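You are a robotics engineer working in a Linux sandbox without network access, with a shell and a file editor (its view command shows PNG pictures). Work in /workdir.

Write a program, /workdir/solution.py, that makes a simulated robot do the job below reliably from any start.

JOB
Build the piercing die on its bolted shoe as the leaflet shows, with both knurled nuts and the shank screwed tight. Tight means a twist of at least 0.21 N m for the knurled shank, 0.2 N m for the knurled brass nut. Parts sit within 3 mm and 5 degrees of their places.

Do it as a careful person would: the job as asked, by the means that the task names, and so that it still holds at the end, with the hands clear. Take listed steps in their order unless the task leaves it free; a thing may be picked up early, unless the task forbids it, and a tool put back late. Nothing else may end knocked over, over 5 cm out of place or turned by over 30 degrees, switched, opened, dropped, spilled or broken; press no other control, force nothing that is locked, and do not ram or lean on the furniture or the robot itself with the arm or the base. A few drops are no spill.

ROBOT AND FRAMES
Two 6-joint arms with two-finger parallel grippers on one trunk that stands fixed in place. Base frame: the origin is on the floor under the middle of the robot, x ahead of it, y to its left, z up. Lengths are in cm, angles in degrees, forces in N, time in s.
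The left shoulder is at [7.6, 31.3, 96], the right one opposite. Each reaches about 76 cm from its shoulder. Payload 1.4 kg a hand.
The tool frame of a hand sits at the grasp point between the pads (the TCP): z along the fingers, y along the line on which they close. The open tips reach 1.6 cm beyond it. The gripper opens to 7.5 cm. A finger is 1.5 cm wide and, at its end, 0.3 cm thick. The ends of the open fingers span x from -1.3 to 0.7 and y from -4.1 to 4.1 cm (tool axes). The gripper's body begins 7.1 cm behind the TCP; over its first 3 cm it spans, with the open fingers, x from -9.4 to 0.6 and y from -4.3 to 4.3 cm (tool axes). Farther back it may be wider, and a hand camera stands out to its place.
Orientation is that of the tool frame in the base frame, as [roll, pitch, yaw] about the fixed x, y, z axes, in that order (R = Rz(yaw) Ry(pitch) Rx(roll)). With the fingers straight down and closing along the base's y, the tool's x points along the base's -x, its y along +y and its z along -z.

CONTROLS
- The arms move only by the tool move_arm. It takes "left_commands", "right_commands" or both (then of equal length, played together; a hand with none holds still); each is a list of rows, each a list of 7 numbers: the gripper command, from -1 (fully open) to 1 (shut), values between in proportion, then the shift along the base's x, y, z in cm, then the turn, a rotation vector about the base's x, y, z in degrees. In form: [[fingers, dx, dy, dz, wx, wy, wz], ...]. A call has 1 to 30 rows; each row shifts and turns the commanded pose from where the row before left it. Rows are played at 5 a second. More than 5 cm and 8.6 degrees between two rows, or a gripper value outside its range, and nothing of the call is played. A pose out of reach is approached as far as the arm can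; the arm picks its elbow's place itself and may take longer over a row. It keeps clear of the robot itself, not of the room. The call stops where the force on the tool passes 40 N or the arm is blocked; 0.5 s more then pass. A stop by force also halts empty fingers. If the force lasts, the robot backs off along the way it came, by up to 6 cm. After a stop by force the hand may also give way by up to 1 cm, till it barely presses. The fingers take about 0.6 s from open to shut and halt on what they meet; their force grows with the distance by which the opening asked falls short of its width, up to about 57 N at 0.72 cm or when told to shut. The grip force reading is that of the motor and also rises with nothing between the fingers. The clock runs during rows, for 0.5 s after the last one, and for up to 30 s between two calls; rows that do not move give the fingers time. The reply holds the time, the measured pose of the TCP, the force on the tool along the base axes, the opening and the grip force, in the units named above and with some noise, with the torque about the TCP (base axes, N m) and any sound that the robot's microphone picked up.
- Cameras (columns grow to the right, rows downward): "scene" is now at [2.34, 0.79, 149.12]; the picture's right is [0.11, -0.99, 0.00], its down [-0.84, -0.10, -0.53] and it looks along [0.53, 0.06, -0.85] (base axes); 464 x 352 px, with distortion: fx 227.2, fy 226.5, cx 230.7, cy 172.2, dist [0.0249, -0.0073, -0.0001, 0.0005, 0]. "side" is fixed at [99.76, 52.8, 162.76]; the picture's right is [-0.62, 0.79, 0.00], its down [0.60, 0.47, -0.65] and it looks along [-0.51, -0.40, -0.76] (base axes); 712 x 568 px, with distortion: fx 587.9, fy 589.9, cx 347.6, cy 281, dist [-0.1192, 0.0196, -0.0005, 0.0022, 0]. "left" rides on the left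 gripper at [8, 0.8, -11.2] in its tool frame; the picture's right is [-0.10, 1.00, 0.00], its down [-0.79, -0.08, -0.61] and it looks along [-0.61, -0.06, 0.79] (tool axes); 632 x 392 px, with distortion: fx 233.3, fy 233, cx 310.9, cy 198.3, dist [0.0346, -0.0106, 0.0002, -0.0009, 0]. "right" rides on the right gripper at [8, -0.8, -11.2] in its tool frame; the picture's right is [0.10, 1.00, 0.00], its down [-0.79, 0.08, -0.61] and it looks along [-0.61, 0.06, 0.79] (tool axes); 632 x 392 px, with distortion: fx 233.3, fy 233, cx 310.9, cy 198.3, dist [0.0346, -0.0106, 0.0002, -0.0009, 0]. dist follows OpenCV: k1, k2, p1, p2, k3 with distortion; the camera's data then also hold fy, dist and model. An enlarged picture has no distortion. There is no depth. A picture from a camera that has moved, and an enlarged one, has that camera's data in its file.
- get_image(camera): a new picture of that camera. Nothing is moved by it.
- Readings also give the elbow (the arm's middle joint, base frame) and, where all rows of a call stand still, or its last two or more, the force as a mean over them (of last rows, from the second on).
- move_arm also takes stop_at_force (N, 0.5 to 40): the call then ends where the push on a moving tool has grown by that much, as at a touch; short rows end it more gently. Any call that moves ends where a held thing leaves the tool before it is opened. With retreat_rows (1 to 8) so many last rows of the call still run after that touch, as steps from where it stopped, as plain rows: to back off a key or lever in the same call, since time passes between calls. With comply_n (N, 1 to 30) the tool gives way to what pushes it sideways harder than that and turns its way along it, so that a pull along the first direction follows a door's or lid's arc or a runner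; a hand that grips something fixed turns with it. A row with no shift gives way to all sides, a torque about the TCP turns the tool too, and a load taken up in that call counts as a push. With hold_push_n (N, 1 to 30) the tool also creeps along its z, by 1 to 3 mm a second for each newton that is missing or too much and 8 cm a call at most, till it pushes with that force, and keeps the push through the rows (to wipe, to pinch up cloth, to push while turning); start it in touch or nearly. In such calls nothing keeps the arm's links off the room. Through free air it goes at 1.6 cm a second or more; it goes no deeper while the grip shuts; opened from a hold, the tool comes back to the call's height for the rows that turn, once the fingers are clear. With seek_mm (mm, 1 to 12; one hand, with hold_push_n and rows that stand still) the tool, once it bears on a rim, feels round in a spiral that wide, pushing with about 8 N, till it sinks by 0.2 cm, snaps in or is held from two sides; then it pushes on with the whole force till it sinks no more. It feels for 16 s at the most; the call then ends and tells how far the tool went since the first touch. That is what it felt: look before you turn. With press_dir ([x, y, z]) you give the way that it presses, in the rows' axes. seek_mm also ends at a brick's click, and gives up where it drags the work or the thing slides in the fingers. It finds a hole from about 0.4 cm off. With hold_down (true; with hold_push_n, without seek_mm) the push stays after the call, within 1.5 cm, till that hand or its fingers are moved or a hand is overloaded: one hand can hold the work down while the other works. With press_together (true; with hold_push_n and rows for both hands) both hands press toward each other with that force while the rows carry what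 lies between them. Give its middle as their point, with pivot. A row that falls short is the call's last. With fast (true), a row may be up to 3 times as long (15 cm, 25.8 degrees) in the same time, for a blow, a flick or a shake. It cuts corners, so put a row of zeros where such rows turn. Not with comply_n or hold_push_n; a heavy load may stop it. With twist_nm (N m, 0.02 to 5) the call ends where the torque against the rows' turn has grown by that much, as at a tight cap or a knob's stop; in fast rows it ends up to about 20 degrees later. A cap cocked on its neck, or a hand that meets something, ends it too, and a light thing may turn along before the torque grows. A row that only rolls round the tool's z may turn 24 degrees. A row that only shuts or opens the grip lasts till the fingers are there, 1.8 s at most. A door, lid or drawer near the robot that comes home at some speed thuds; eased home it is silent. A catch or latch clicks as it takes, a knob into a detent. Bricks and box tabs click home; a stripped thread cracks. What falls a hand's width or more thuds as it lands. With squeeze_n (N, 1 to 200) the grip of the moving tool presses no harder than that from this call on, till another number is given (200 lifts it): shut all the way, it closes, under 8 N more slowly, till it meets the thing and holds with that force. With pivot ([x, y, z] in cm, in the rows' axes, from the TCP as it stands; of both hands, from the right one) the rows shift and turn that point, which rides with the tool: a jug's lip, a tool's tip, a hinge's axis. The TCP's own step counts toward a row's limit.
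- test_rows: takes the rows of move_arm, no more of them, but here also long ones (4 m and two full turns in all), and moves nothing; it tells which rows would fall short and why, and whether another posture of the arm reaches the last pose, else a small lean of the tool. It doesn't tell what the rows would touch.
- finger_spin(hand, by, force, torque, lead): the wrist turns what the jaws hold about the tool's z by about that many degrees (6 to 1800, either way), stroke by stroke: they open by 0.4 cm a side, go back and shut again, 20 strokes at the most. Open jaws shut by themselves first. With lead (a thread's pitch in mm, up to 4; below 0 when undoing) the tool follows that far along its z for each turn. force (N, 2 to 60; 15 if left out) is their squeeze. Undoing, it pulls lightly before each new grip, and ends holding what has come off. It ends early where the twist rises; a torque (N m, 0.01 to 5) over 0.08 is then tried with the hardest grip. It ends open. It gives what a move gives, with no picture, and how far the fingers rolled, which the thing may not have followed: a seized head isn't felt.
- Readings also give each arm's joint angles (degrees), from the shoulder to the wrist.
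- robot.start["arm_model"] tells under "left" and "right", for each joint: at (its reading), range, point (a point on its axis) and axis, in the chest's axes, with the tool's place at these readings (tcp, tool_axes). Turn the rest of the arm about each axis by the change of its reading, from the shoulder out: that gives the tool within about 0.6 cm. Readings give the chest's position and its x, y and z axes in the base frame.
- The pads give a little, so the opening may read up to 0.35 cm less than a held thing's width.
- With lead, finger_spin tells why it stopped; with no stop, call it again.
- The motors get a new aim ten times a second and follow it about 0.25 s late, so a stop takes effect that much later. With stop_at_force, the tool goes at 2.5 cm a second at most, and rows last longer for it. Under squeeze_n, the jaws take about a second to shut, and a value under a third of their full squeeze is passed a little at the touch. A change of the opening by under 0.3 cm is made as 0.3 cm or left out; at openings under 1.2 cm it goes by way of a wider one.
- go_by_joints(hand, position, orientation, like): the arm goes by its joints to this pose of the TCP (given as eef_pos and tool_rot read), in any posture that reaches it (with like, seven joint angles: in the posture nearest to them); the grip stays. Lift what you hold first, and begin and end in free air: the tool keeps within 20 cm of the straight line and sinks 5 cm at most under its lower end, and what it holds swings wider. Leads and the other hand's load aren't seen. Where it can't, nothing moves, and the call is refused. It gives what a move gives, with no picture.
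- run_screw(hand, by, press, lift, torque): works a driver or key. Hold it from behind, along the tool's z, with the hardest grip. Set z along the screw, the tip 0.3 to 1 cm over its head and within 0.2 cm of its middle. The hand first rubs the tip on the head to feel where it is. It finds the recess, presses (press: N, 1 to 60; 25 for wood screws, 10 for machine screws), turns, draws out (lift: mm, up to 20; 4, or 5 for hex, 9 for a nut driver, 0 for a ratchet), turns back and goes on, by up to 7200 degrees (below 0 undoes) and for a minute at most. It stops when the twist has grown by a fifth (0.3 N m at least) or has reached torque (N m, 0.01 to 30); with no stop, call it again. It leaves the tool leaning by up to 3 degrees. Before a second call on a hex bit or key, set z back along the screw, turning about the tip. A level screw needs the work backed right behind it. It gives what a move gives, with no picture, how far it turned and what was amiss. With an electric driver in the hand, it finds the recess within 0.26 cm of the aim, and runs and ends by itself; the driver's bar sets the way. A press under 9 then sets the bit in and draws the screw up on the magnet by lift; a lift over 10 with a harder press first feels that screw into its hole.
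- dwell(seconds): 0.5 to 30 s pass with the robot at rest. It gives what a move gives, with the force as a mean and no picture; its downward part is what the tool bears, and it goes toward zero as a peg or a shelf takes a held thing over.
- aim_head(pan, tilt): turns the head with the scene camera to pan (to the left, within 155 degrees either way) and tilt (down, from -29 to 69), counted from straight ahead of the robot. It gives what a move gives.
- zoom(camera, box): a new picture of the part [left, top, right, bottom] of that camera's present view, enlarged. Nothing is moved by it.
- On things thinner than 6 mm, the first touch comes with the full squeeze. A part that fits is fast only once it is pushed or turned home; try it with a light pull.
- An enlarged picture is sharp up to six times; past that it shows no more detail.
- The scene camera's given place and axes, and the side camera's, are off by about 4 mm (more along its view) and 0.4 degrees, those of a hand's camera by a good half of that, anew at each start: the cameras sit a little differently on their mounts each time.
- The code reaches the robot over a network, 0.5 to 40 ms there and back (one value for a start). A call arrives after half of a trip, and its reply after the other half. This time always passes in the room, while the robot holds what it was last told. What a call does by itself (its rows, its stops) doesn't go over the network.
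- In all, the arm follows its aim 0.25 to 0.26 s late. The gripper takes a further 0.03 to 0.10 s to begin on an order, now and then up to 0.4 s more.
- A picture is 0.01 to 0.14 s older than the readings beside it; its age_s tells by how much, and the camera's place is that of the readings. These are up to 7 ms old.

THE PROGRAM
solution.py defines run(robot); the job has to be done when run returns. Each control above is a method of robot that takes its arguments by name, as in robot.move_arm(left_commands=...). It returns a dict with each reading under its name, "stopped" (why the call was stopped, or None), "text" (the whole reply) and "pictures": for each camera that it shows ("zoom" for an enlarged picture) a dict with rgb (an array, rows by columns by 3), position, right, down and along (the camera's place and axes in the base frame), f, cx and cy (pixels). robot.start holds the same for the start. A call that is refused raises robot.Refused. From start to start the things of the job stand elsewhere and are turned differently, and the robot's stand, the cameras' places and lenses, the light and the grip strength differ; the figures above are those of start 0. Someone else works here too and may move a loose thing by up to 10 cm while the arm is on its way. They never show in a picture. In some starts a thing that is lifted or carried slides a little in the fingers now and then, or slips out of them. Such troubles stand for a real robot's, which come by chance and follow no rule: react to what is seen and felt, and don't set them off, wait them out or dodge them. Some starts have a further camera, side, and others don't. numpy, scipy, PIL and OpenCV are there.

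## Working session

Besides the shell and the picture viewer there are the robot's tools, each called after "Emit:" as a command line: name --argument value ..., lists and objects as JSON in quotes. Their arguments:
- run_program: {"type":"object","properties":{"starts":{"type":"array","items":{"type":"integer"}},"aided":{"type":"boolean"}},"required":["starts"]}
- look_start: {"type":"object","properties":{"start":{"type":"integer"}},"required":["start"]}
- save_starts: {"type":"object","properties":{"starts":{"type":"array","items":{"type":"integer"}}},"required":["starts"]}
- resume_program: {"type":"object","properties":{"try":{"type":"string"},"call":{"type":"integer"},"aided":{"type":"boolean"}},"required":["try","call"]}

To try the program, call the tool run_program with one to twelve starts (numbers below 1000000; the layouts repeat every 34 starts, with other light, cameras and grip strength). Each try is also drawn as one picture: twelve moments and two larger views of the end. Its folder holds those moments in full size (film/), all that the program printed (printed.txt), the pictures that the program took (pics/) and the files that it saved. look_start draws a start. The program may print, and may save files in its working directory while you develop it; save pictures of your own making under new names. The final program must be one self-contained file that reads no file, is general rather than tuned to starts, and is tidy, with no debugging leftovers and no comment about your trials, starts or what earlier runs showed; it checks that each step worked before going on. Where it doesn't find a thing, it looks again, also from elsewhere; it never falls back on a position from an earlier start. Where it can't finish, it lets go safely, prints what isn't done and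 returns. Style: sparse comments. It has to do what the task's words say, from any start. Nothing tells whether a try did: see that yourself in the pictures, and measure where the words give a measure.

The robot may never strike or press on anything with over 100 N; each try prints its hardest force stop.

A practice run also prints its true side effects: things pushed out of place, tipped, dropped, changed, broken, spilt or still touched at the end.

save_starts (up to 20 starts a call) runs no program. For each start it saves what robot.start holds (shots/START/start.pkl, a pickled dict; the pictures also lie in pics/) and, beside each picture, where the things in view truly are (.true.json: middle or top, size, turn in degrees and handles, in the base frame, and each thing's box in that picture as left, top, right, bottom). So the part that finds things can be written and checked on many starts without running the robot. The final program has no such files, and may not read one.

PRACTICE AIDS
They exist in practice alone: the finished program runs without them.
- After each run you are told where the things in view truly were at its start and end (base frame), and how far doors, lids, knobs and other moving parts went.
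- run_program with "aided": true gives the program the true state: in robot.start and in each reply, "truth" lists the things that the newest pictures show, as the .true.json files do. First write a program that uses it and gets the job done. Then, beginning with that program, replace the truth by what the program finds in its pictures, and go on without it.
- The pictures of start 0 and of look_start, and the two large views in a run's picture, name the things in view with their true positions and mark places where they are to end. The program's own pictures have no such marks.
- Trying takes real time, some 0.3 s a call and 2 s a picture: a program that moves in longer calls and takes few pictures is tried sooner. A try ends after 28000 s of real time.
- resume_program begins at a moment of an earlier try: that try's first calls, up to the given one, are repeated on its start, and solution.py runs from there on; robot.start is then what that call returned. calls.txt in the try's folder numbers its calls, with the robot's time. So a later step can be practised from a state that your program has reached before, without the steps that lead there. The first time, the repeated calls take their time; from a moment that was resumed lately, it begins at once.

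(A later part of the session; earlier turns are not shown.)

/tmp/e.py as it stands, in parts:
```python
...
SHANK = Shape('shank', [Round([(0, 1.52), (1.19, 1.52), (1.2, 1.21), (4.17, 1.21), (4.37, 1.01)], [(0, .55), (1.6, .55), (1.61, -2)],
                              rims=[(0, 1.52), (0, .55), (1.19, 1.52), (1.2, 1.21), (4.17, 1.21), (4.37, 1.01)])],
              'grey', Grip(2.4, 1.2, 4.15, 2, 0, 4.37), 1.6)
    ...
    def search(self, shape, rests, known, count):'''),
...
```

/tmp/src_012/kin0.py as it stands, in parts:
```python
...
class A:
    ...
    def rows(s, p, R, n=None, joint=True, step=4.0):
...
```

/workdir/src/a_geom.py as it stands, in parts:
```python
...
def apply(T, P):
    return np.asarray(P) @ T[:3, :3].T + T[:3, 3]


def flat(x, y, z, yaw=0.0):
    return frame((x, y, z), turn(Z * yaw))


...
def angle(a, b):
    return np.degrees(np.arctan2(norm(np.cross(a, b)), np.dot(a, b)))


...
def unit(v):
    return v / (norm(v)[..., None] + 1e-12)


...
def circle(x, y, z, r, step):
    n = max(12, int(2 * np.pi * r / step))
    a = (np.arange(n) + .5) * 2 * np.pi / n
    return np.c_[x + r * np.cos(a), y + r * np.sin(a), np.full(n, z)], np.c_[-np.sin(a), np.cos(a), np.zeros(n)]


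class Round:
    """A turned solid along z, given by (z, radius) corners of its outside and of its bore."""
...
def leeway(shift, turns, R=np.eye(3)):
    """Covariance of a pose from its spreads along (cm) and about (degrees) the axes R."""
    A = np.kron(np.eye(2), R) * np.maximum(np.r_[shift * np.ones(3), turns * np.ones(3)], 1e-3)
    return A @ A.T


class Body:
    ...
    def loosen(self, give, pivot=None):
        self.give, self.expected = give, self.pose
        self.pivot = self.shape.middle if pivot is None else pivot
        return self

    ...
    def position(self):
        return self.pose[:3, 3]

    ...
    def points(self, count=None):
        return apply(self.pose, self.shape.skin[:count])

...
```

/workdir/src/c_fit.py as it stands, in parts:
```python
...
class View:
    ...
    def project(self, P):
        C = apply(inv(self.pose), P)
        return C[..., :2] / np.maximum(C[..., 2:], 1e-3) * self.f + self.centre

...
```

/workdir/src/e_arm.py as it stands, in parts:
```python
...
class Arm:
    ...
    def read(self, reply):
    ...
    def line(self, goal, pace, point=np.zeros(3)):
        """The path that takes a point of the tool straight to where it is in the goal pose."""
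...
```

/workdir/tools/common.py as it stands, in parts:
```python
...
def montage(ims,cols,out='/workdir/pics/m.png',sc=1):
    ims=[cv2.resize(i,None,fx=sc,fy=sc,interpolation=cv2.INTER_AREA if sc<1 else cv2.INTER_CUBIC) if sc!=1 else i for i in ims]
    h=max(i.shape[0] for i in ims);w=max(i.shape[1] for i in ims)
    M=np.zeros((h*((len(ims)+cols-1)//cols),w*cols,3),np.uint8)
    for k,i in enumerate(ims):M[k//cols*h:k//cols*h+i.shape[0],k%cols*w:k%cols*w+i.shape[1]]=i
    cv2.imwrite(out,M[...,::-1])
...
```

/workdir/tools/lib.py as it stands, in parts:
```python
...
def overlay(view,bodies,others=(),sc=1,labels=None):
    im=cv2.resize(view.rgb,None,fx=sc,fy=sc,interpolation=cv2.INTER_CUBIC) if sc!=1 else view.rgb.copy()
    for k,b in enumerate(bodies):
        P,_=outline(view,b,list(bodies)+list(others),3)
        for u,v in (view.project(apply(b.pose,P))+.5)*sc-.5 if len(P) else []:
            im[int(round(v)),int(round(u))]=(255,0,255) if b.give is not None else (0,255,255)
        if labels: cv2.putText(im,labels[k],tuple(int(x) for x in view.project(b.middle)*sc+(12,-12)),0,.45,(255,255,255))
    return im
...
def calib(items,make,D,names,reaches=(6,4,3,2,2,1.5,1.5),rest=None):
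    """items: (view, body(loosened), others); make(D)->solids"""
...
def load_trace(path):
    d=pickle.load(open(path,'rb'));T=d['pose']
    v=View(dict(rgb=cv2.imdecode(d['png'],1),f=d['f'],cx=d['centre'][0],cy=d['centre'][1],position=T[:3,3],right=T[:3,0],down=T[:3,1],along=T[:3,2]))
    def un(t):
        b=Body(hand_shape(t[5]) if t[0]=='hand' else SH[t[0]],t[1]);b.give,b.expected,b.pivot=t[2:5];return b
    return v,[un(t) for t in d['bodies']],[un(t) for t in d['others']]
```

```bash
cd /workdir; awk '$1>=2038' runs/013_start1/log.txt | grep -v "   move\|found \|checkpoint" | cut -c1-170 | grep -v "seat look\|hover\|steered" | head -120
```

```text
shank: the shank did not go in
shank: the shank did not go in
shank: the shank did not go in
shank: the shank did not go in
shank: the shank did not go in
shank: the shank did not go in
2038 2155 survey for []
2038 2155 SHANK 0 right cost 0.0 tilt 0 [ 38.1  -38.64  74.  ] [ 0. -0.  1.] final
2040 2160   look shank 0.79 body [-0.16 -0.24  0.   -0.12  0.   -0.  ] hand [ 0.06  0.09 -0.17  0.67 -0.01  0.  ]
2042 2162   look shank 0.82 body [ 0.   -0.    0.   -0.11 -0.01 -0.  ] hand [-0.03  0.   -0.03  0.33  0.06 -0.  ]
2045 2164   before grip [-0.01  0.03  0.03  0.01 -0.14  0.29]
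2046 2166   gripped 2.38 57.7 [ 0.    0.02  0.04  0.01 -0.21  0.3 ]
2056 2179   dipped [ 0.15  0.08  0.4   0.14 -0.14 -2.11]
2057 2180   dipped [ 0.17  0.1   0.38  0.07  0.35 -2.11]
2059 2180   probed [ 0.16  0.06  0.37  0.1   0.35 -2.21]
2067 2188   dipped [ 0.14  0.03  0.4   0.19  0.37 -0.23]
2068 2190   dipped [ 0.13  0.03  0.37  0.07  0.95 -0.23]
2070 2190   probed [ 0.11  0.02  0.36  0.1   1.   -0.24]
2089 2207   dipped [ 0.11  0.02  0.33 -0.22  1.24  7.54]
2090 2208   dipped [ 0.14  0.02  0.31 -0.28  1.54  7.66]
2092 2208   probed [ 0.1   0.03  0.34 -0.34  1.56  7.75]
2114 2227   dipped [ 0.17  0.02  0.32  0.21  0.34 12.1 ]
2115 2228   dipped [ 0.19  0.02  0.34  0.2   0.41 12.1 ]
2117 2228   probed [ 0.16  0.07  0.34  0.26  0.42 12.2 ]
2132 2242   dipped [ 0.15  0.05  0.33  0.32  0.42 13.53]
2133 2244   dipped [ 0.15  0.09  0.28  0.3   0.6  13.57]
2135 2244   probed [ 0.13  0.06  0.33  0.32  0.58 13.56]
2152 2259   dipped [ 0.16  0.05  0.38  0.06  0.47 15.47]
2153 2260   dipped [ 0.17  0.05  0.35 -0.02  1.1  15.48]
2155 2260   probed [ 0.2   0.01  0.34 -0.06  1.12 15.47]
2176 2279   dipped [ 0.14 -0.05  0.35 -0.47 -0.08 12.42]
2177 2280   dipped [ 0.1  -0.    0.35 -0.52  0.18 12.52]
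2179 2280   probed [ 0.12 -0.07  0.34 -0.48  0.11 12.6 ]
2199 2297   dipped [-0.19  0.02 -0.16  0.41  0.07 10.36]
2200 2299   dipped [-0.21  0.04 -0.17  0.45  0.16 10.36]
2202 2299   probed [-0.14  0.13 -0.14 -0.57 -0.66 10.38]
2225 2322   dipped [ -0.23   0.01  -0.54  -0.52  -0.14 -15.25]
2227 2323   check shank 0.82 [-0.06  0.07  0.95 -0.56 -0.41  0.  ] hand [ 0.08  0.07 -0.08  0.28  0.4  -0.08]
2230 2333   check shank 0.69 [ 0.05 -0.04  1.07  0.09 -0.78 -0.  ] hand [-0.11  0.21  0.28 -0.06 -0.57  0.28]
2232 2337   check shank 0.73 [ 0.06 -0.07  1.12 -0.07 -0.61 -0.  ] hand [ 0.06  0.03 -0.02 -0.15 -0.22  0.21]
2233 2343   stroke 0 0  torque -0.52 3.08 21.0 [ 0.13 -1.86  1.82 -1.8   0.69 -0.6 ]
2237 2348   check shank 0.77 [ 0.04 -0.08  1.   -0.29  0.02 -0.  ] hand [ 0.09 -0.01  0.08 -0.03 -0.15  0.44]
2238 2354   stroke 1 0  torque -0.62 3.16 28.4 [-0.23 -1.96  2.22 -2.01  0.31 -0.6 ]
2242 2359   check shank 0.78 [ 0.09 -0.02  0.83  0.   -0.32 -0.  ] hand [ 0.09  0.08  0.05 -0.22 -0.06  0.34]
2243 2365   stroke 2 0  torque -0.60 3.08 26.9 [-0.21 -1.53  2.1  -2.42  0.85 -0.37]
2247 2370   check shank 0.78 [ 0.04 -0.06  0.71 -0.42  0.32  0.  ] hand [ 0.09  0.18  0.04 -0.15  0.13  0.34]
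2248 2376   stroke 3 0  torque -0.69 3.16 27.9 [-0.23 -1.64  2.32 -2.64  0.66 -0.26]
2252 2381   check shank 0.80 [ 0.06 -0.04  0.77 -0.06  0.08  0.  ] hand [-0.03  0.3   0.1  -0.24 -0.44  0.6 ]
2253 2387   stroke 4 0  torque -0.81 3.12 28.6 [-0.2  -1.75  2.67 -2.69  0.29 -0.  ]
2257 2392   check shank 0.75 [ 0.05 -0.04  0.53 -0.18  0.08 -0.  ] hand [ 0.1  -0.13  0.04  0.35  0.01  0.33]
2258 2397   stroke 5 0  torque -0.74 3.08 20.3 [-0.17 -1.56  2.59 -2.55 -0.33 -0.24]
2262 2402   check shank 0.78 [ 0.06 -0.04  0.43 -0.03 -0.14 -0.  ] hand [ 0.09 -0.05  0.04  0.13  0.23  0.24]
2263 2406   stroke 6 0  torque -0.72 3.16 29.5 [-0.04 -1.81  2.46 -2.32 -0.11 -0.27]
2266 2411   check shank 0.76 [ 0.07 -0.04  0.33 -0.17 -0.15 -0.  ] hand [0.09 0.   0.04 0.24 0.1  0.24]
2267 2415   stroke 7 0  torque -0.80 3.08 22.8 [-0.01 -1.62  2.75 -2.73  0.09 -0.11]
2270 2419   check shank 0.71 [ 0.05 -0.01  0.21 -0.33 -0.   -0.  ] hand [ 0.06 -0.05  0.03  0.3   0.    0.29]
2271 2425   stroke 8 0  torque -0.89 3.16 28.7 [-0.08 -1.96  3.09 -2.82 -0.32 -0.22]
2274 2430   check shank 0.74 [ 0.05 -0.02  0.14 -0.24  0.08 -0.  ] hand [ 0.04 -0.05  0.04  0.31  0.02  0.24]
2275 2435   stroke 9 0  torque -0.38 3.08 27.2 [-0.19 -1.61  2.57 -1.99  0.19 -2.05]
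2279 2440   check shank 0.72 [ 0.04 -0.03  0.07 -0.18  0.1  -0.  ] hand [ 0.16 -0.04  0.03  0.29  0.06  0.41]
2280 2443   stroke 10 0  torque 0.28 3.16 29.4 [-0.74  0.13  0.24 -0.34  0.63 -1.4 ]
2284 2446   check shank 0.72 [ 0.02 -0.02  0.04 -0.34  0.18 -0.  ] hand [ 0.03 -0.1   0.05  0.26  0.13  0.37]
2285 2451   stroke 11 0 firm torque 0.35 3.04 53.8 [-0.23  0.77 -0.65  0.05  0.39 -3.13]
2287 2452   check shank 0.72 [ 0.06 -0.06  0.14  0.05  0.43 -0.  ] hand [ 0.06  0.05  0.01  0.04 -0.14  0.39]
The die is built, with both nuts and the shank tight.
```

```bash
cd /workdir; cat tools/tr.py; ls runs/013_start0/tr | grep "^07[0-3]"; SC=1 python3 tools/tr.py runs/013_start0 719 738
```

```text
import sys;sys.path.insert(0,'/workdir/tools')
from common import *
run=sys.argv[1];fs=[f for a in sys.argv[2:] for f in sorted(glob.glob('/workdir/runs/%s/tr/%04d_*.jpg'%((a.split(':')[0],int(a.split(':')[1])) if ':' in a else (run,int(a)))))]
print([f.split('/')[-1] for f in fs]);montage([cv2.imread(f)[...,::-1] for f in fs],2,sc=float(os.environ.get('SC',1)))
0702_look.jpg
0702_look.pkl
0704_look.jpg
0704_look.pkl
0711_seat.jpg
0711_seat.pkl
0711_seat_.jpg
0711_seat_.pkl
0714_seat.jpg
0714_seat.pkl
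0714_seat_.jpg
0714_seat_.pkl
0719_seat.jpg
0719_seat.pkl
0719_seat_.jpg
0719_seat_.pkl
0722_seat.jpg
0722_seat.pkl
0722_seat_.jpg
0722_seat_.pkl
0726_seat.jpg
0726_seat.pkl
0726_seat_.jpg
0726_seat_.pkl
0731_seat.jpg
0731_seat.pkl
0731_seat_.jpg
0731_seat_.pkl
0738_seat.jpg
0738_seat.pkl
0738_seat_.jpg
0738_seat_.pkl
[]Traceback (most recent call last):
  File "/workdir/tools/tr.py", line 4, in <module>
    print([f.split('/')[-1] for f in fs]);montage([cv2.imread(f)[...,::-1] for f in fs],2,sc=float(os.environ.get('SC',1)))
                                          ~~~~~~~^^^^^^^^^^^^^^^^^^^^^^^^^^^^^^^^^^^^^^^^^^^^^^^^^^^^^^^^^^^^^^^^^^^^^^^^^^
  File "/workdir/tools/common.py", line 13, in montage
    h=max(i.shape[0] for i in ims);w=max(i.shape[1] for i in ims)
ValueError: max() iterable argument is empty
```

View /workdir/pics/m.png

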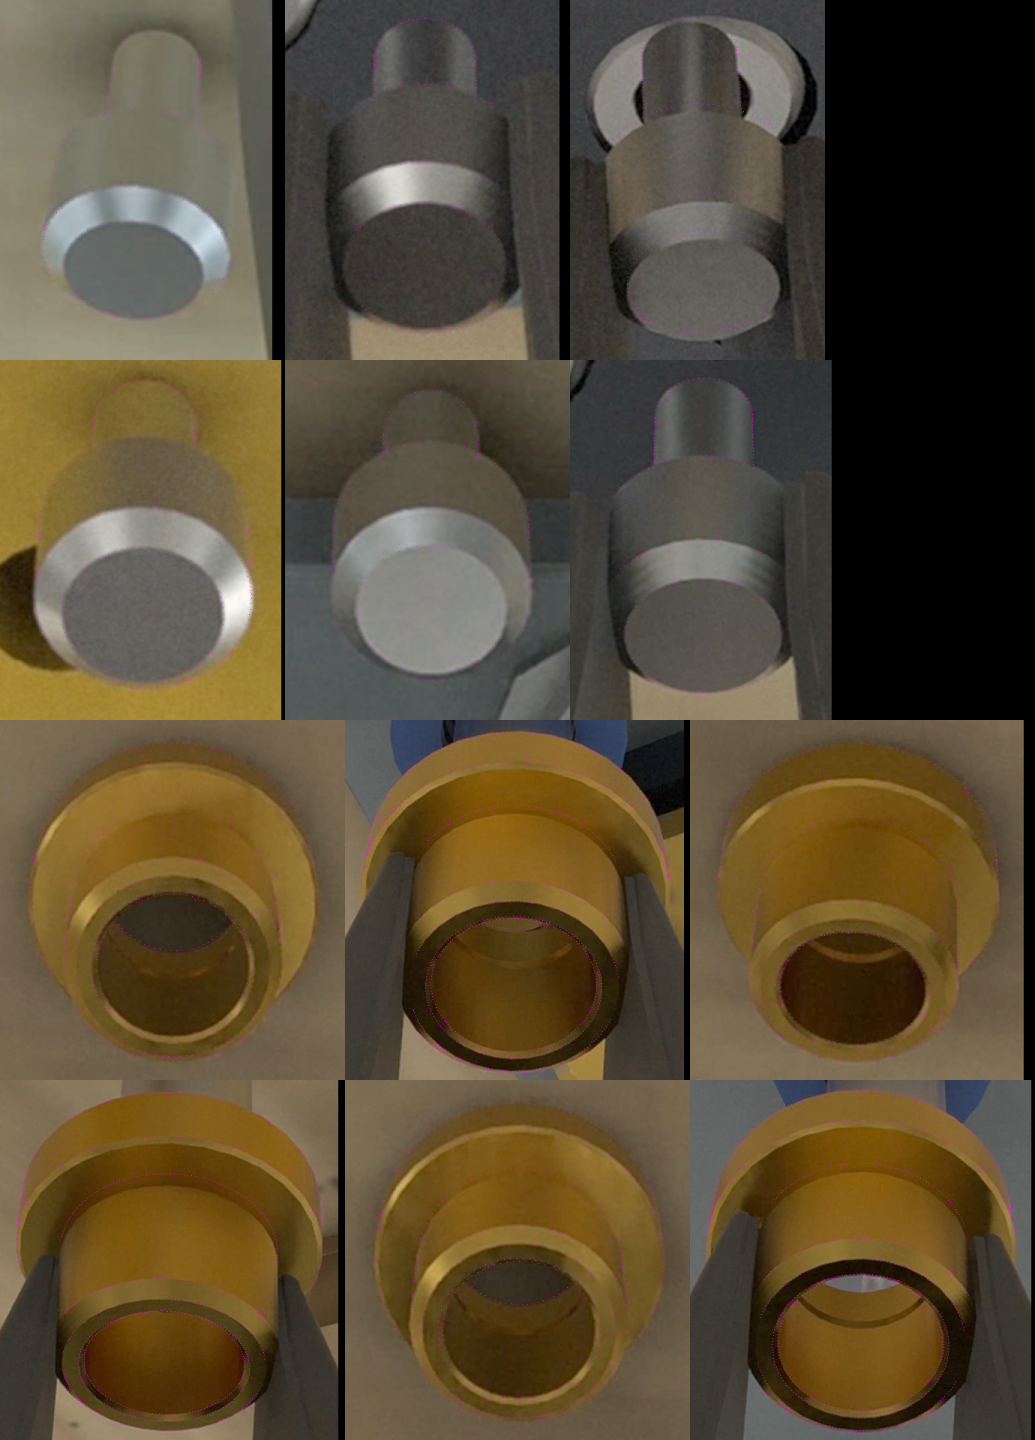

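```bash
cd /workdir; SC=1 python3 tools/tr.py 013_start0 704 719 013_start1:2227 013_start1:2040 013_start1:2059
```

```text
['0704_look.jpg', '0719_seat.jpg', '0719_seat_.jpg', '2227_check.jpg', '2040_look.jpg', '2059_seat.jpg', '2059_seat_.jpg']
```

View /workdir/pics/m.png

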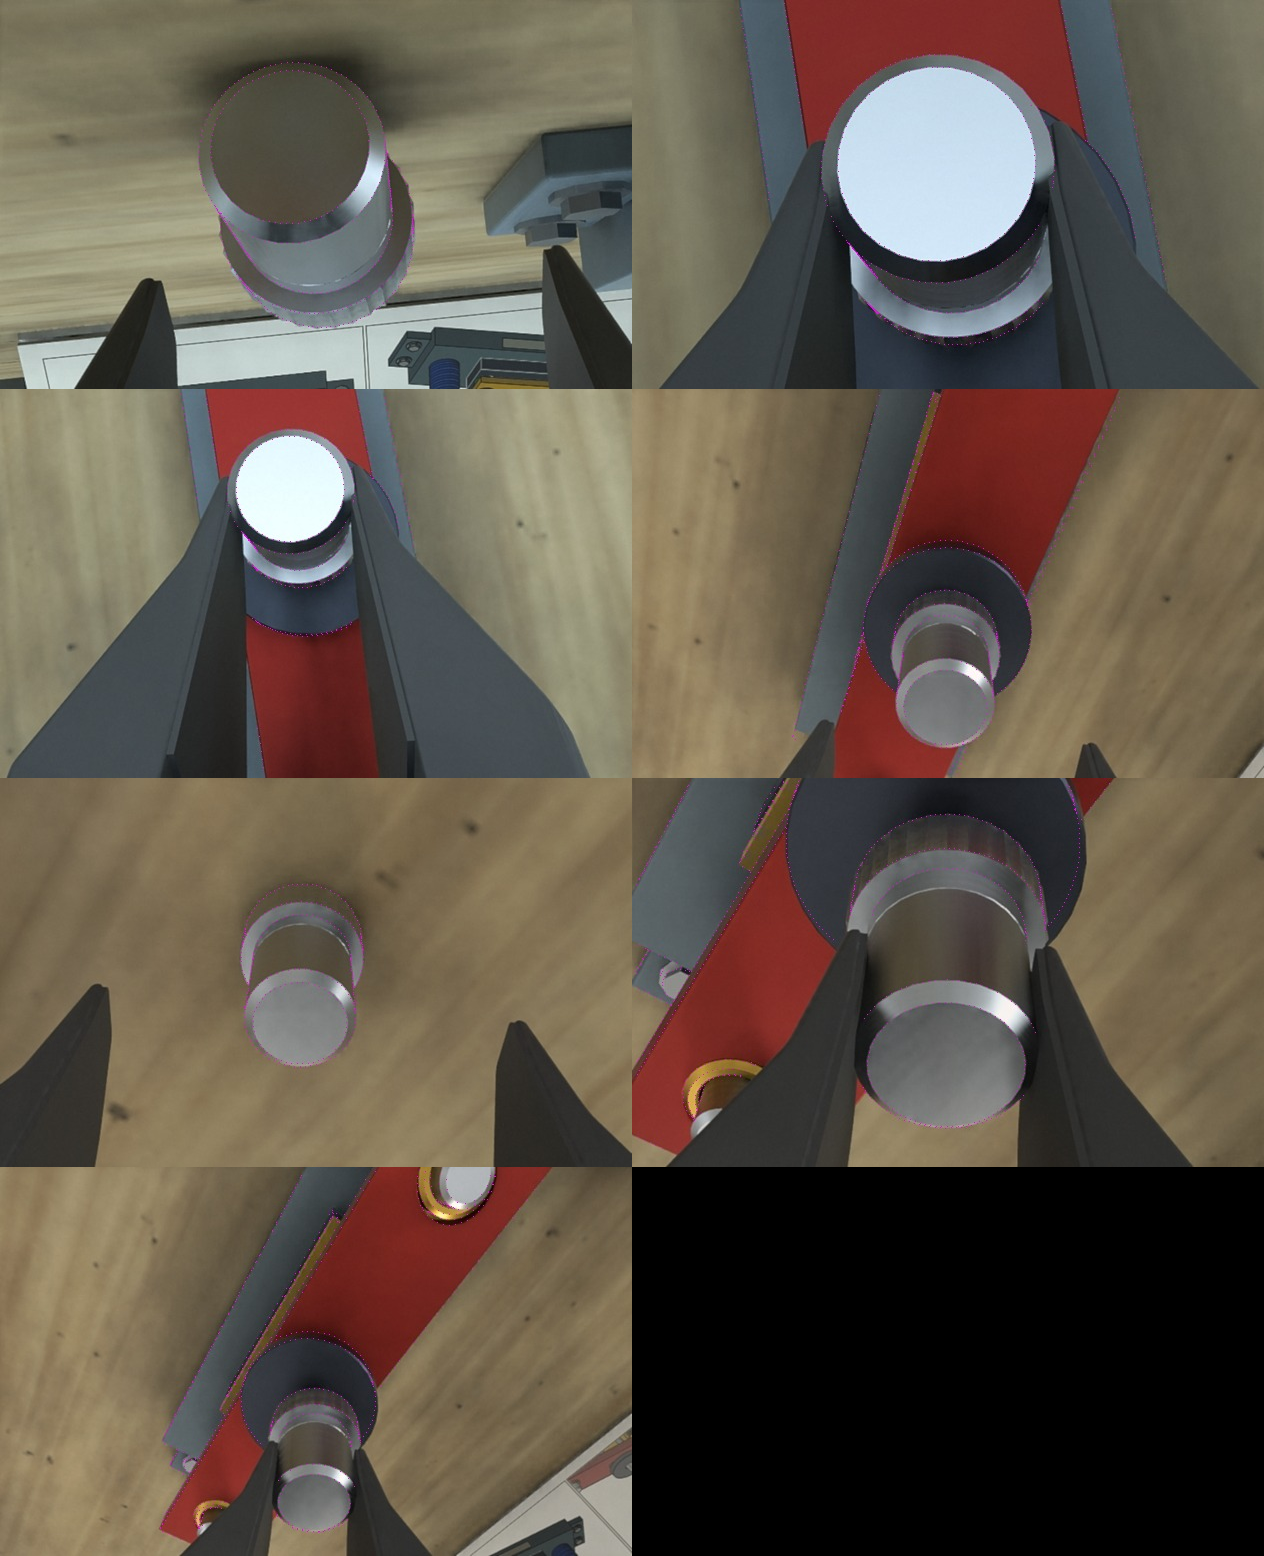

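```bash
cd /workdir; cat /tmp/cal.py; cat /tmp/c.py; for s in 0 1 3 9; do echo == $s; awk '/ DISC /{p=1} / SHANK /{p=0} p' runs/013_start$s/log.txt | grep "dipped\|probed\|lowered\|check " | cut -c1-120| head -12; done; SC=1 python3 tools/tr.py 013_start0 $(ls runs/013_start0/tr | grep jpg | awk -F_ '$1>=533 && $1<=540 || $1>=683 && $1<=692 {print $1+0}' | uniq)
```

```text
exec(open('/workdir/tools/lib.py').read())
from collections import defaultdict
IDX=defaultdict(list)
for f in sorted(glob.glob('/workdir/runs/01[1-9]_start*/tr/*_seat.pkl')+glob.glob('/workdir/runs/01[1-9]_start*/tr/*_look.pkl')):
    d=pickle.load(open(f,'rb'));IDX[d['bodies'][0][0]].append(f)
def items(n,most=24):
    out=[];fs=IDX[n]
    for f in fs[::max(1,len(fs)//most)]:
        v,B,O=load_trace(f);b=B[0];O=[o for o in O+B[1:] if norm(o.middle-b.middle)<12]
        b.loosen(leeway(.15,1.))
        s=lock_on(v,[b],O)
        if s>.6: b.loosen(leeway(.3,1.));out.append((v,b,O))
    return out
M=dict(
spacer=(lambda D:[Round([(0,D['r']-D['c']),(D['c'],D['r']),(D['h']-D['c'],D['r']),(D['h'],D['r']-D['c'])],[(0,D['b']),(D['h']-D['k'],D['b']),(D['h'],D['b']+D['k'])])],dict(r=1.1,c=.05,h=1.,b=.44,k=.03),'c h b k'),
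nut=(lambda D:[Round([(0,D['r']),(D['h'],D['r'])],[(0,D['b']),(D['h']-D['k'],D['b']),(D['h'],D['b']+D['k'])])],dict(r=1.2,h=1.2,b=.42,k=.09),'r b k'),
button=(lambda D:[Round([(0,D['r']-D['c']),(D['c'],D['r']),(D['h']-D['c'],D['r']),(D['h'],D['r']-D['c'])],[(0,D['b']),(D['h'],D['b'])])],dict(r=.8,c=.105,h=1.6,b=.436),'c h b'),
pin=(lambda D:[Round([(0,D['s']-D['e']),(D['e'],D['s']),(D['l']-.01,D['s']),(D['l'],D['r']),(D['h']-D['c'],D['r']),(D['h'],D['r']-D['c'])])],dict(s=.3,e=.06,l=1.2,r=.6,h=2.1,c=.15),'s e l h c'),
bush=(lambda D:[Round([(0,D['R']),(D['f'],D['R']),(D['f']+.01,D['r']),(D['h']-D['c'],D['r']),(D['h'],D['r']-D['c'])],[(0,D['b']),(D['h']-D['k'],D['b']),(D['h'],D['b']+D['k'])])],dict(R=1.7,f=.7,r=1.218,h=2.4,c=.15,b=.828,k=.06),'f r h c b k'),
pillar=(lambda D:[Round([(0,D['r']-D['e']),(D['e'],D['r']),(D['h']-D['c'],D['r']),(D['h'],D['r']-D['c'])])],dict(r=.8,e=.15,c=.15,h=10.8),'e c h'),
spring=(lambda D:[tube(D['r'],D['h'],D['b'])],dict(r=1.6,h=5.2,b=.913),'r b'),
)
if __name__=='__main__':
  for n in sys.argv[1:]:
    make,D,names=M[n];it=items(n);print(n,end=' ');calib(it,make,D,names.split(),(4,3,2,2,1.5,1.5))
    ims=[]
    for v,b,O in it[::max(1,len(it)//6)][:6]:
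        uv=v.project(b.points(400));lo=np.maximum(uv.min(0)-15,0).astype(int);hi=(uv.max(0)+15).astype(int);sc=min(480/(hi-lo).max(),4)
        im=overlay(v,[b],O,sc)[int(lo[1]*sc):int(hi[1]*sc),int(lo[0]*sc):int(hi[0]*sc)];ims.append(np.clip((im/255.)**.7*255,0,255).astype(np.uint8))
    montage(ims,3,'/workdir/pics/cal_%s.png'%n)
exec(open('/workdir/tools/lib.py').read())
from collections import defaultdict
IDX=defaultdict(list)
for f in sorted(glob.glob('/workdir/runs/01[12]_start*/tr/*_seat.pkl')):
    d=pickle.load(open(f,'rb'));IDX[d['bodies'][0][0]].append(f)
print({k:len(v) for k,v in IDX.items()})
ims=[]
for n in sys.argv[1:]:
    n,k=n.split(':');f=IDX[n][int(k)];print(f)
    v,B,O=load_trace(f);uv=v.project(B[0].points(400));lo=np.maximum(uv.min(0)-25,0).astype(int);hi=(uv.max(0)+25).astype(int)
    sc=min(500/(hi-lo).max(),3)
    im=overlay(v,B[:1],O,sc)[int(lo[1]*sc):int(hi[1]*sc),int(lo[0]*sc):int(hi[0]*sc)]
    im=np.clip((im/255.)**.7*255,0,255).astype(np.uint8)
    c=np.zeros((500,500,3),np.uint8);c[:im.shape[0],:im.shape[1]]=im[:500,:500];ims.append(c)
montage(ims,3)
== 0
694 905   dipped [ 0.03 -0.06 -0.2   0.52 -0.1  -0.3 ]
695 906   dipped [ 0.01  0.02 -0.83  0.53  0.19 -0.17]
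696 907   lowered [ 0.07  0.1   0.12  0.44 -0.31  0.01] 
698 909   check disc 0.84 [ 0.02 -0.02  0.05 -0.39  0.33 -0.  ] hand [ 0.09 -0.05  0.03  0.08 -0.09 -0.11]
== 1
745 997   dipped [-0.09  0.02 -0.86  0.07  1.12  1.03]
746 998   lowered [ 0.03 -0.09  0.04 -0.01  0.01 -0.03] 
748 999   check disc 0.99 [ 0.01 -0.02 -0.1  -0.19 -0.52  0.  ] hand [ 0.11  0.05 -0.06 -0.    0.04 -0.09]
== 3
811 986   dipped [-0.14 -0.07 -0.27  0.13  0.81 -3.14]
812 987   dipped [-0.22 -0.12 -0.81 -0.3   1.55 -3.42]
813 988   lowered [ 0.01 -0.04  0.02 -0.15 -0.1  -0.21] 
815 990   check disc 0.98 [-0.07 -0.02 -0.   -0.17  0.17  0.  ] hand [ 0.11  0.05  0.04  0.1  -0.06 -0.03]
== 9
1285 1386   dipped [-0.04 -0.07 -0.74 -0.83  0.3   1.3 ]
1286 1388   lowered [ 0.03 -0.    0.1   0.23 -0.21  0.12] 
1288 1389   check disc 0.93 [0.04 0.04 0.13 0.22 0.11 0.  ] hand [0.06 0.05 0.04 0.06 0.07 0.05]
['0535_look.jpg', '0537_look.jpg', '0688_seat.jpg', '0688_seat_.jpg', '0691_seat.jpg', '0691_seat_.jpg']
```

View /workdir/pics/m.png

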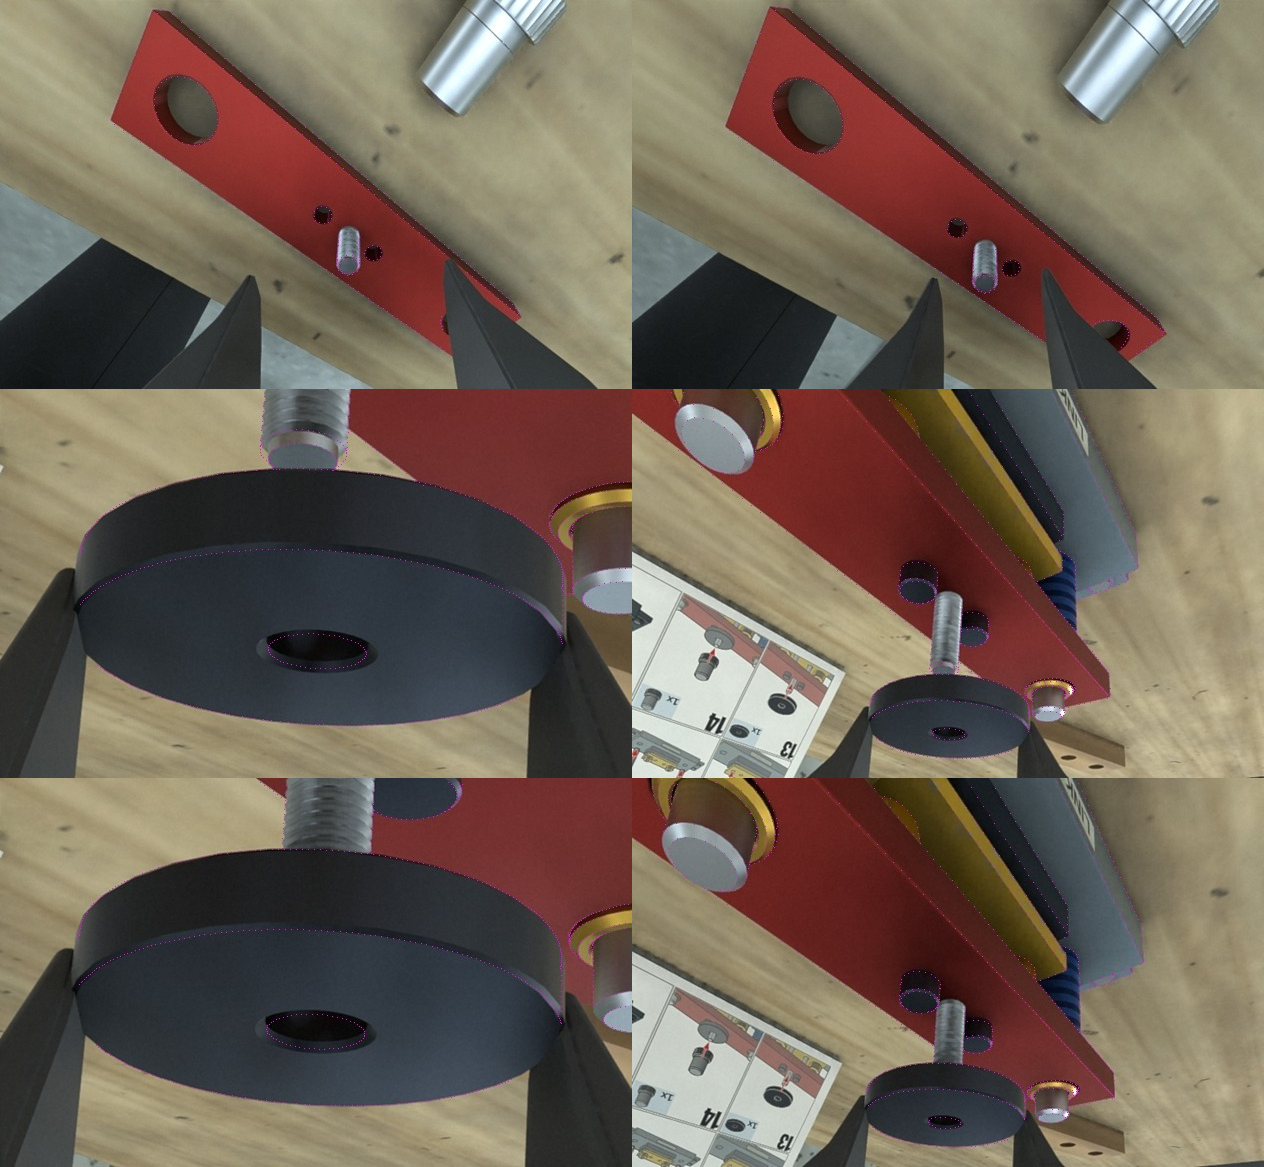

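```bash
cd /workdir; cat > /tmp/s.py <<'EOF'
exec(open('/workdir/tools/lib.py').read())
ims=[];rows=[]
for f in sorted(glob.glob('/workdir/runs/013_start*/tr/*_look.pkl')+glob.glob('/workdir/runs/013_start*/tr/*_seat.pkl')):
    d=pickle.load(open(f,'rb'));b=d['bodies'][0]
    if b[0]=='shank':
        way=unit(d['pose'][:3,3]-apply(b[1],(0,0,2)));rows.append((angle(way,b[1][:3,2]),f))
rows.sort();print([round(r[0]) for r in rows[::8]],[round(r[0]) for r in rows[-25:]])
for a,f in rows[-1::-4][:9]:
    v,B,O=load_trace(f);uv=v.project(B[0].points(400));lo=np.maximum(uv.min(0)-40,0).astype(int);hi=(uv.max(0)+40).astype(int)
    sc=min(420/(hi-lo).max(),3);print(round(a),f)
    im=overlay(v,B[:1],O,sc)[int(lo[1]*sc):int(hi[1]*sc),int(lo[0]*sc):int(hi[0]*sc)]
    ims.append(np.clip((im/255.)**.8*255,0,255).astype(np.uint8))
montage(ims,3)
EOF
python3 /tmp/s.py
```

```text
[5, 5, 6, 6, 6, 6, 7, 7, 7, 7, 7, 7, 8, 8, 8, 8, 9, 9, 9, 9, 11, 11, 11, 11, 12, 12, 12, 12, 12, 12, 12, 12, 13, 13, 13, 13, 13, 13, 13, 13, 13, 14, 14, 15, 15, 15, 16, 16, 17, 17, 17, 18, 18, 18, 18, 18, 19, 19, 19, 20, 20, 20, 21, 22, 22, 23, 23, 24, 24, 24, 25, 25, 25, 25, 25, 25, 25, 25, 25, 25, 26, 26, 26, 26, 26, 26, 27, 27, 27, 27, 27, 27, 27, 28, 28, 28, 28, 28, 28, 29, 29, 29, 30, 31, 32, 32, 32, 32, 32, 32, 32, 32, 33, 33, 33, 33, 33, 36, 37, 37, 37, 37, 37, 39, 39, 40, 40, 40, 40, 41, 41, 41, 41, 41, 41, 41, 42, 42, 42, 42, 42, 42, 42, 42, 42, 43, 45, 52, 54, 54, 54, 54, 55, 55, 55, 55, 55, 55, 55, 55, 55, 55, 55, 55, 56, 56, 56, 56, 56, 56, 56] [56, 56, 56, 56, 56, 56, 56, 56, 56, 56, 56, 56, 56, 56, 56, 56, 56, 56, 56, 56, 56, 56, 57, 63, 67]
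67 /workdir/runs/013_start1/tr/0750_look.pkl
56 /workdir/runs/013_start9/tr/1688_seat.pkl
56 /workdir/runs/013_start9/tr/1676_seat.pkl
56 /workdir/runs/013_start9/tr/1647_seat.pkl
56 /workdir/runs/013_start9/tr/1650_seat.pkl
56 /workdir/runs/013_start9/tr/1622_seat.pkl
56 /workdir/runs/013_start9/tr/2315_seat.pkl
56 /workdir/runs/013_start9/tr/1598_seat.pkl
56 /workdir/runs/013_start9/tr/2419_seat.pkl
```

View /workdir/pics/m.png

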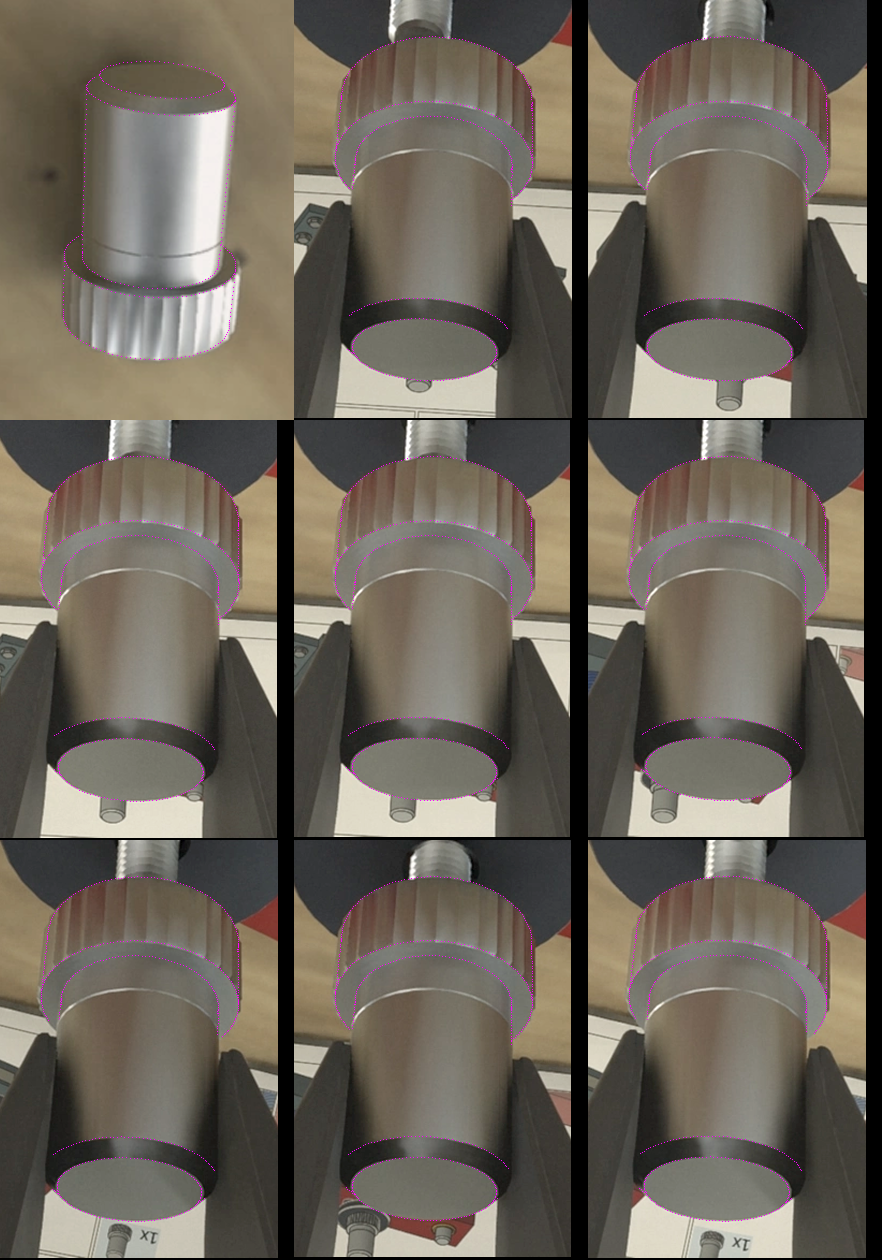

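```bash
cd /workdir; cat > /tmp/s.py <<'EOF'
exec(open('/workdir/tools/lib.py').read())
import re
im=np.full((900,1200,3),255,np.uint8)
for k,s in enumerate((0,1,3,9)):
    t=open('/workdir/runs/013_start%d/log.txt'%s).read();t=t[t.index(' SHANK '):]
    R=[]
    for blk in t.split(' SHANK ')[1:]:
        tilt=int(re.search(r'tilt (-?\d+)',blk).group(1))
        for m in re.findall(r'probed \[(.*?)\]',blk): R.append([tilt]+[float(x) for x in m.split()])
    R=np.array(R);print(s,len(R),np.histogram(R[:,3],np.arange(-.7,.81,.1))[0])
    ox,oy=300+600*(k%2),225+450*(k//2)
    cv2.line(im,(ox-200,oy),(ox+200,oy),(200,200,200));cv2.line(im,(ox,oy-200),(ox,oy+200),(200,200,200));cv2.circle(im,(ox,oy),60,(200,200,200))
    for r in R:
        c=(255,0,0) if r[3]>.25 else (0,160,0) if r[3]>-.05 else (0,0,255)
        cv2.putText(im,'%d'%round(r[3]*10),(int(ox+r[1]*600)-4,int(oy-r[2]*600)+4),0,.4,c)
montage([im],1)
EOF
python3 /tmp/s.py
```

```text
0 100 [ 0  0  0  0  6 20 27 14  0  0 15 17  0  0  0]
1 68 [ 0  0  0  0  1 13  4 11  0  5 22  6  3  3  0]
3 80 [ 0  0  0  0  0 15 14  6  1  3 16 16  6  3  0]
9 100 [ 0  0  0  8  6  0  0 34 23 14  1  1  8  5  0]
```

View /workdir/pics/m.png

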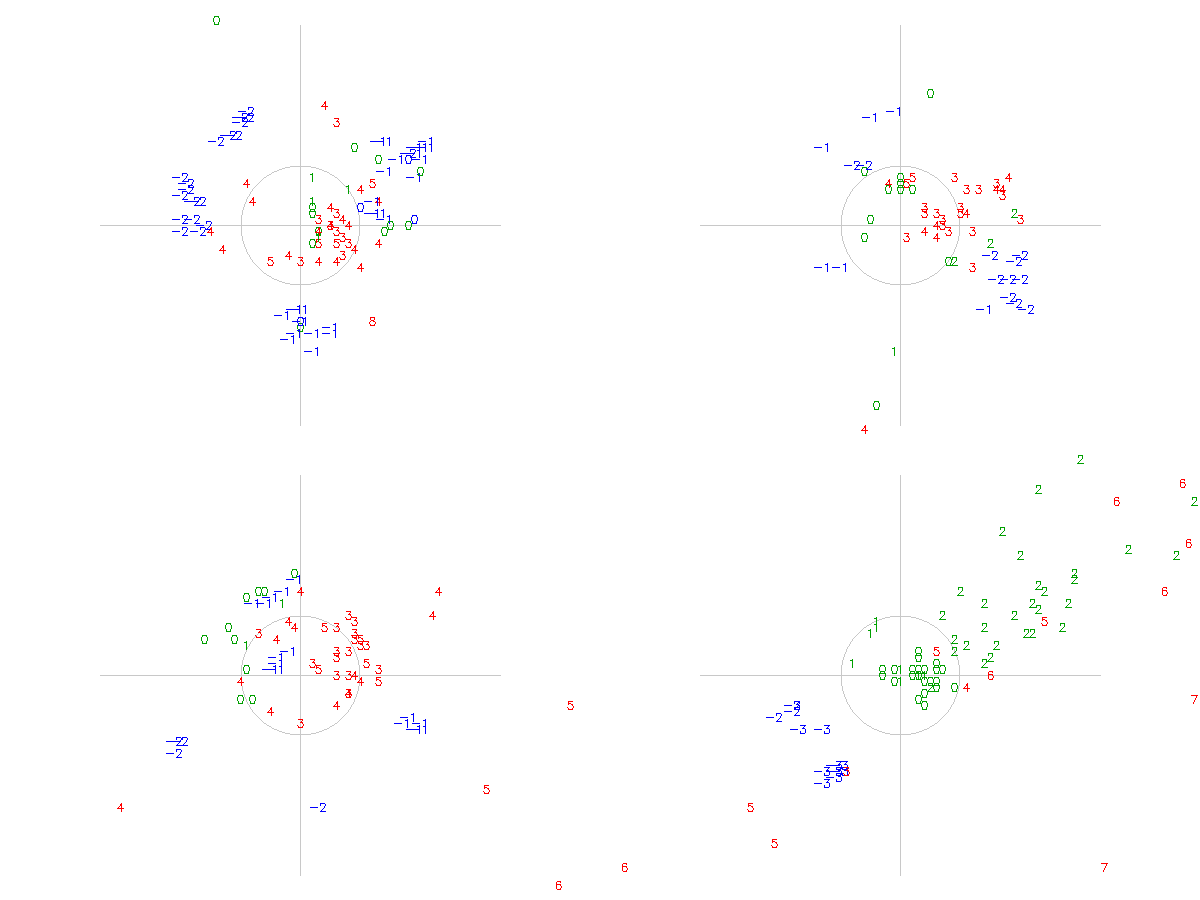

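```bash
cd /workdir; for s in 0 1 3 9; do awk '/^[0-9]+ [0-9]+ [A-Z]+ /{n=$3} /gripped/{printf "%s:%s/%s ", tolower(substr(n,1,4)),$4,int($5)}' runs/013_start$s/log.txt | cut -c1-420; echo; done
cat > /tmp/s.py <<'EOF'
exec(open('/workdir/tools/lib.py').read())
it=[]
for f in sorted(glob.glob('/workdir/runs/013_start1/tr/2*_check.pkl')):
    v,B,O=load_trace(f);b=B[0]
    if b.name!='shank': continue
    d=[o for o in B if o.name=='disc'][0];h=[o for o in B if o.name=='holder'][0]
    b.pose=flat(*h.position[:2],b.position[2]);b.loosen(leeway((.02,.02,.5),(.3,.3,0)));it.append((v,b,O+B[1:]))
    print(round(angle(v.eye-b.middle,Z)),end=' ')
make=lambda D:[Round([(0,D['R']),(D['k'],D['R']),(D['k']+.01,D['r']),(D['h']-D['c'],D['r']),(D['h'],D['r']-D['c'])])]
D=dict(R=1.56,k=1.2,r=1.24,h=4.5,c=.2)
calib(it,make,D,list(D),(8,6,4,3,2,2,1.5,1.5))
print([round(b.position[2]-74,2) for v,b,O in it])
EOF
python3 /tmp/s.py
```

```text
bloc:4.59/57 butt:1.47/56 butt:1.45/57 pin:1.03/57 spac:2.07/57 spac:2.04/57 stri:4.56/57 nut:2.34/56 nut:2.33/57 nut:2.34/57 pill:1.5/57 pill:1.5/57 spri:3.12/57 spri:3.12/57 spri:3.11/57 bush:2.29/57 bush:2.24/56 bush:2.24/57 bush:2.24/57 hold:0.86/56 punc:1.13/57 punc:0.0/28 punc:1.16/57 disc:5.0/57 shan:2.36/57 shan:2.41/57 shan:2.4/56 shan:2.39/57 shan:2.39/56 shan:2.39/57 shan:2.4/57 shan:2.39/57 shan:2.39/57 s

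bloc:4.56/58 butt:1.48/57 butt:1.48/57 butt:1.48/57 pin:1.05/58 spac:2.07/57 spac:2.07/58 stri:4.56/58 stri:4.56/58 nut:2.38/58 nut:2.38/58 pill:1.48/58 pill:1.48/57 spri:3.04/57 spri:3.08/57 bush:2.26/58 bush:2.26/58 hold:0.86/58 punc:1.13/58 punc:1.13/57 disc:4.95/57 shan:2.42/57 shan:2.38/58 shan:2.42/57 shan:2.38/58 shan:2.34/58 shan:2.38/58 shan:2.38/58 shan:2.38/57 shan:2.38/57 

bloc:4.59/57 butt:1.48/57 butt:1.44/58 pin:1.04/57 pin:1.04/58 pin:1.04/58 spac:2.07/57 spac:2.07/58 stri:4.51/57 nut:2.37/58 nut:2.37/57 pill:1.48/57 pill:1.52/57 spri:3.11/58 spri:3.11/57 bush:2.29/57 bush:2.29/58 hold:0.85/57 hold:0.85/57 punc:1.15/58 punc:1.15/57 disc:5.0/58 disc:5.0/58 shan:2.37/58 shan:2.37/58 shan:2.37/58 shan:2.41/57 shan:2.41/57 shan:2.41/58 shan:2.41/57 shan:2.41/57 shan:2.41/57 shan:2.41/5

bloc:4.59/52 bloc:4.59/52 butt:1.45/52 butt:1.46/52 butt:1.46/53 pin:1.05/53 spac:2.06/53 spac:2.05/53 spac:2.02/52 stri:4.55/52 stri:4.54/52 stri:4.57/52 nut:2.37/53 nut:2.33/53 pill:1.51/52 pill:1.51/52 spri:3.12/52 spri:3.13/52 bush:2.27/52 bush:2.24/53 hold:0.87/52 punc:1.14/53 punc:1.15/53 punc:1.13/52 disc:5.11/52 shan:2.37/53 shan:2.41/53 shan:2.4/53 shan:2.38/53 shan:2.42/53 shan:2.39/53 shan:2.4/53 shan:2.4/

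25 37 53 53 52 52 52 52 54 53 53 52 52 52 38 15 R=1.570(0.002) k=1.212(0.007) r=1.249(0.002) h=4.394(0.008) c=0.199(0.002)
[np.float64(11.94), np.float64(12.36), np.float64(12.36), np.float64(12.23), np.float64(12.1), np.float64(11.96), np.float64(12.0), np.float64(11.77), np.float64(11.67), np.float64(11.58), np.float64(11.49), np.float64(11.4), np.float64(11.34), np.float64(11.33), np.float64(11.32)]
```

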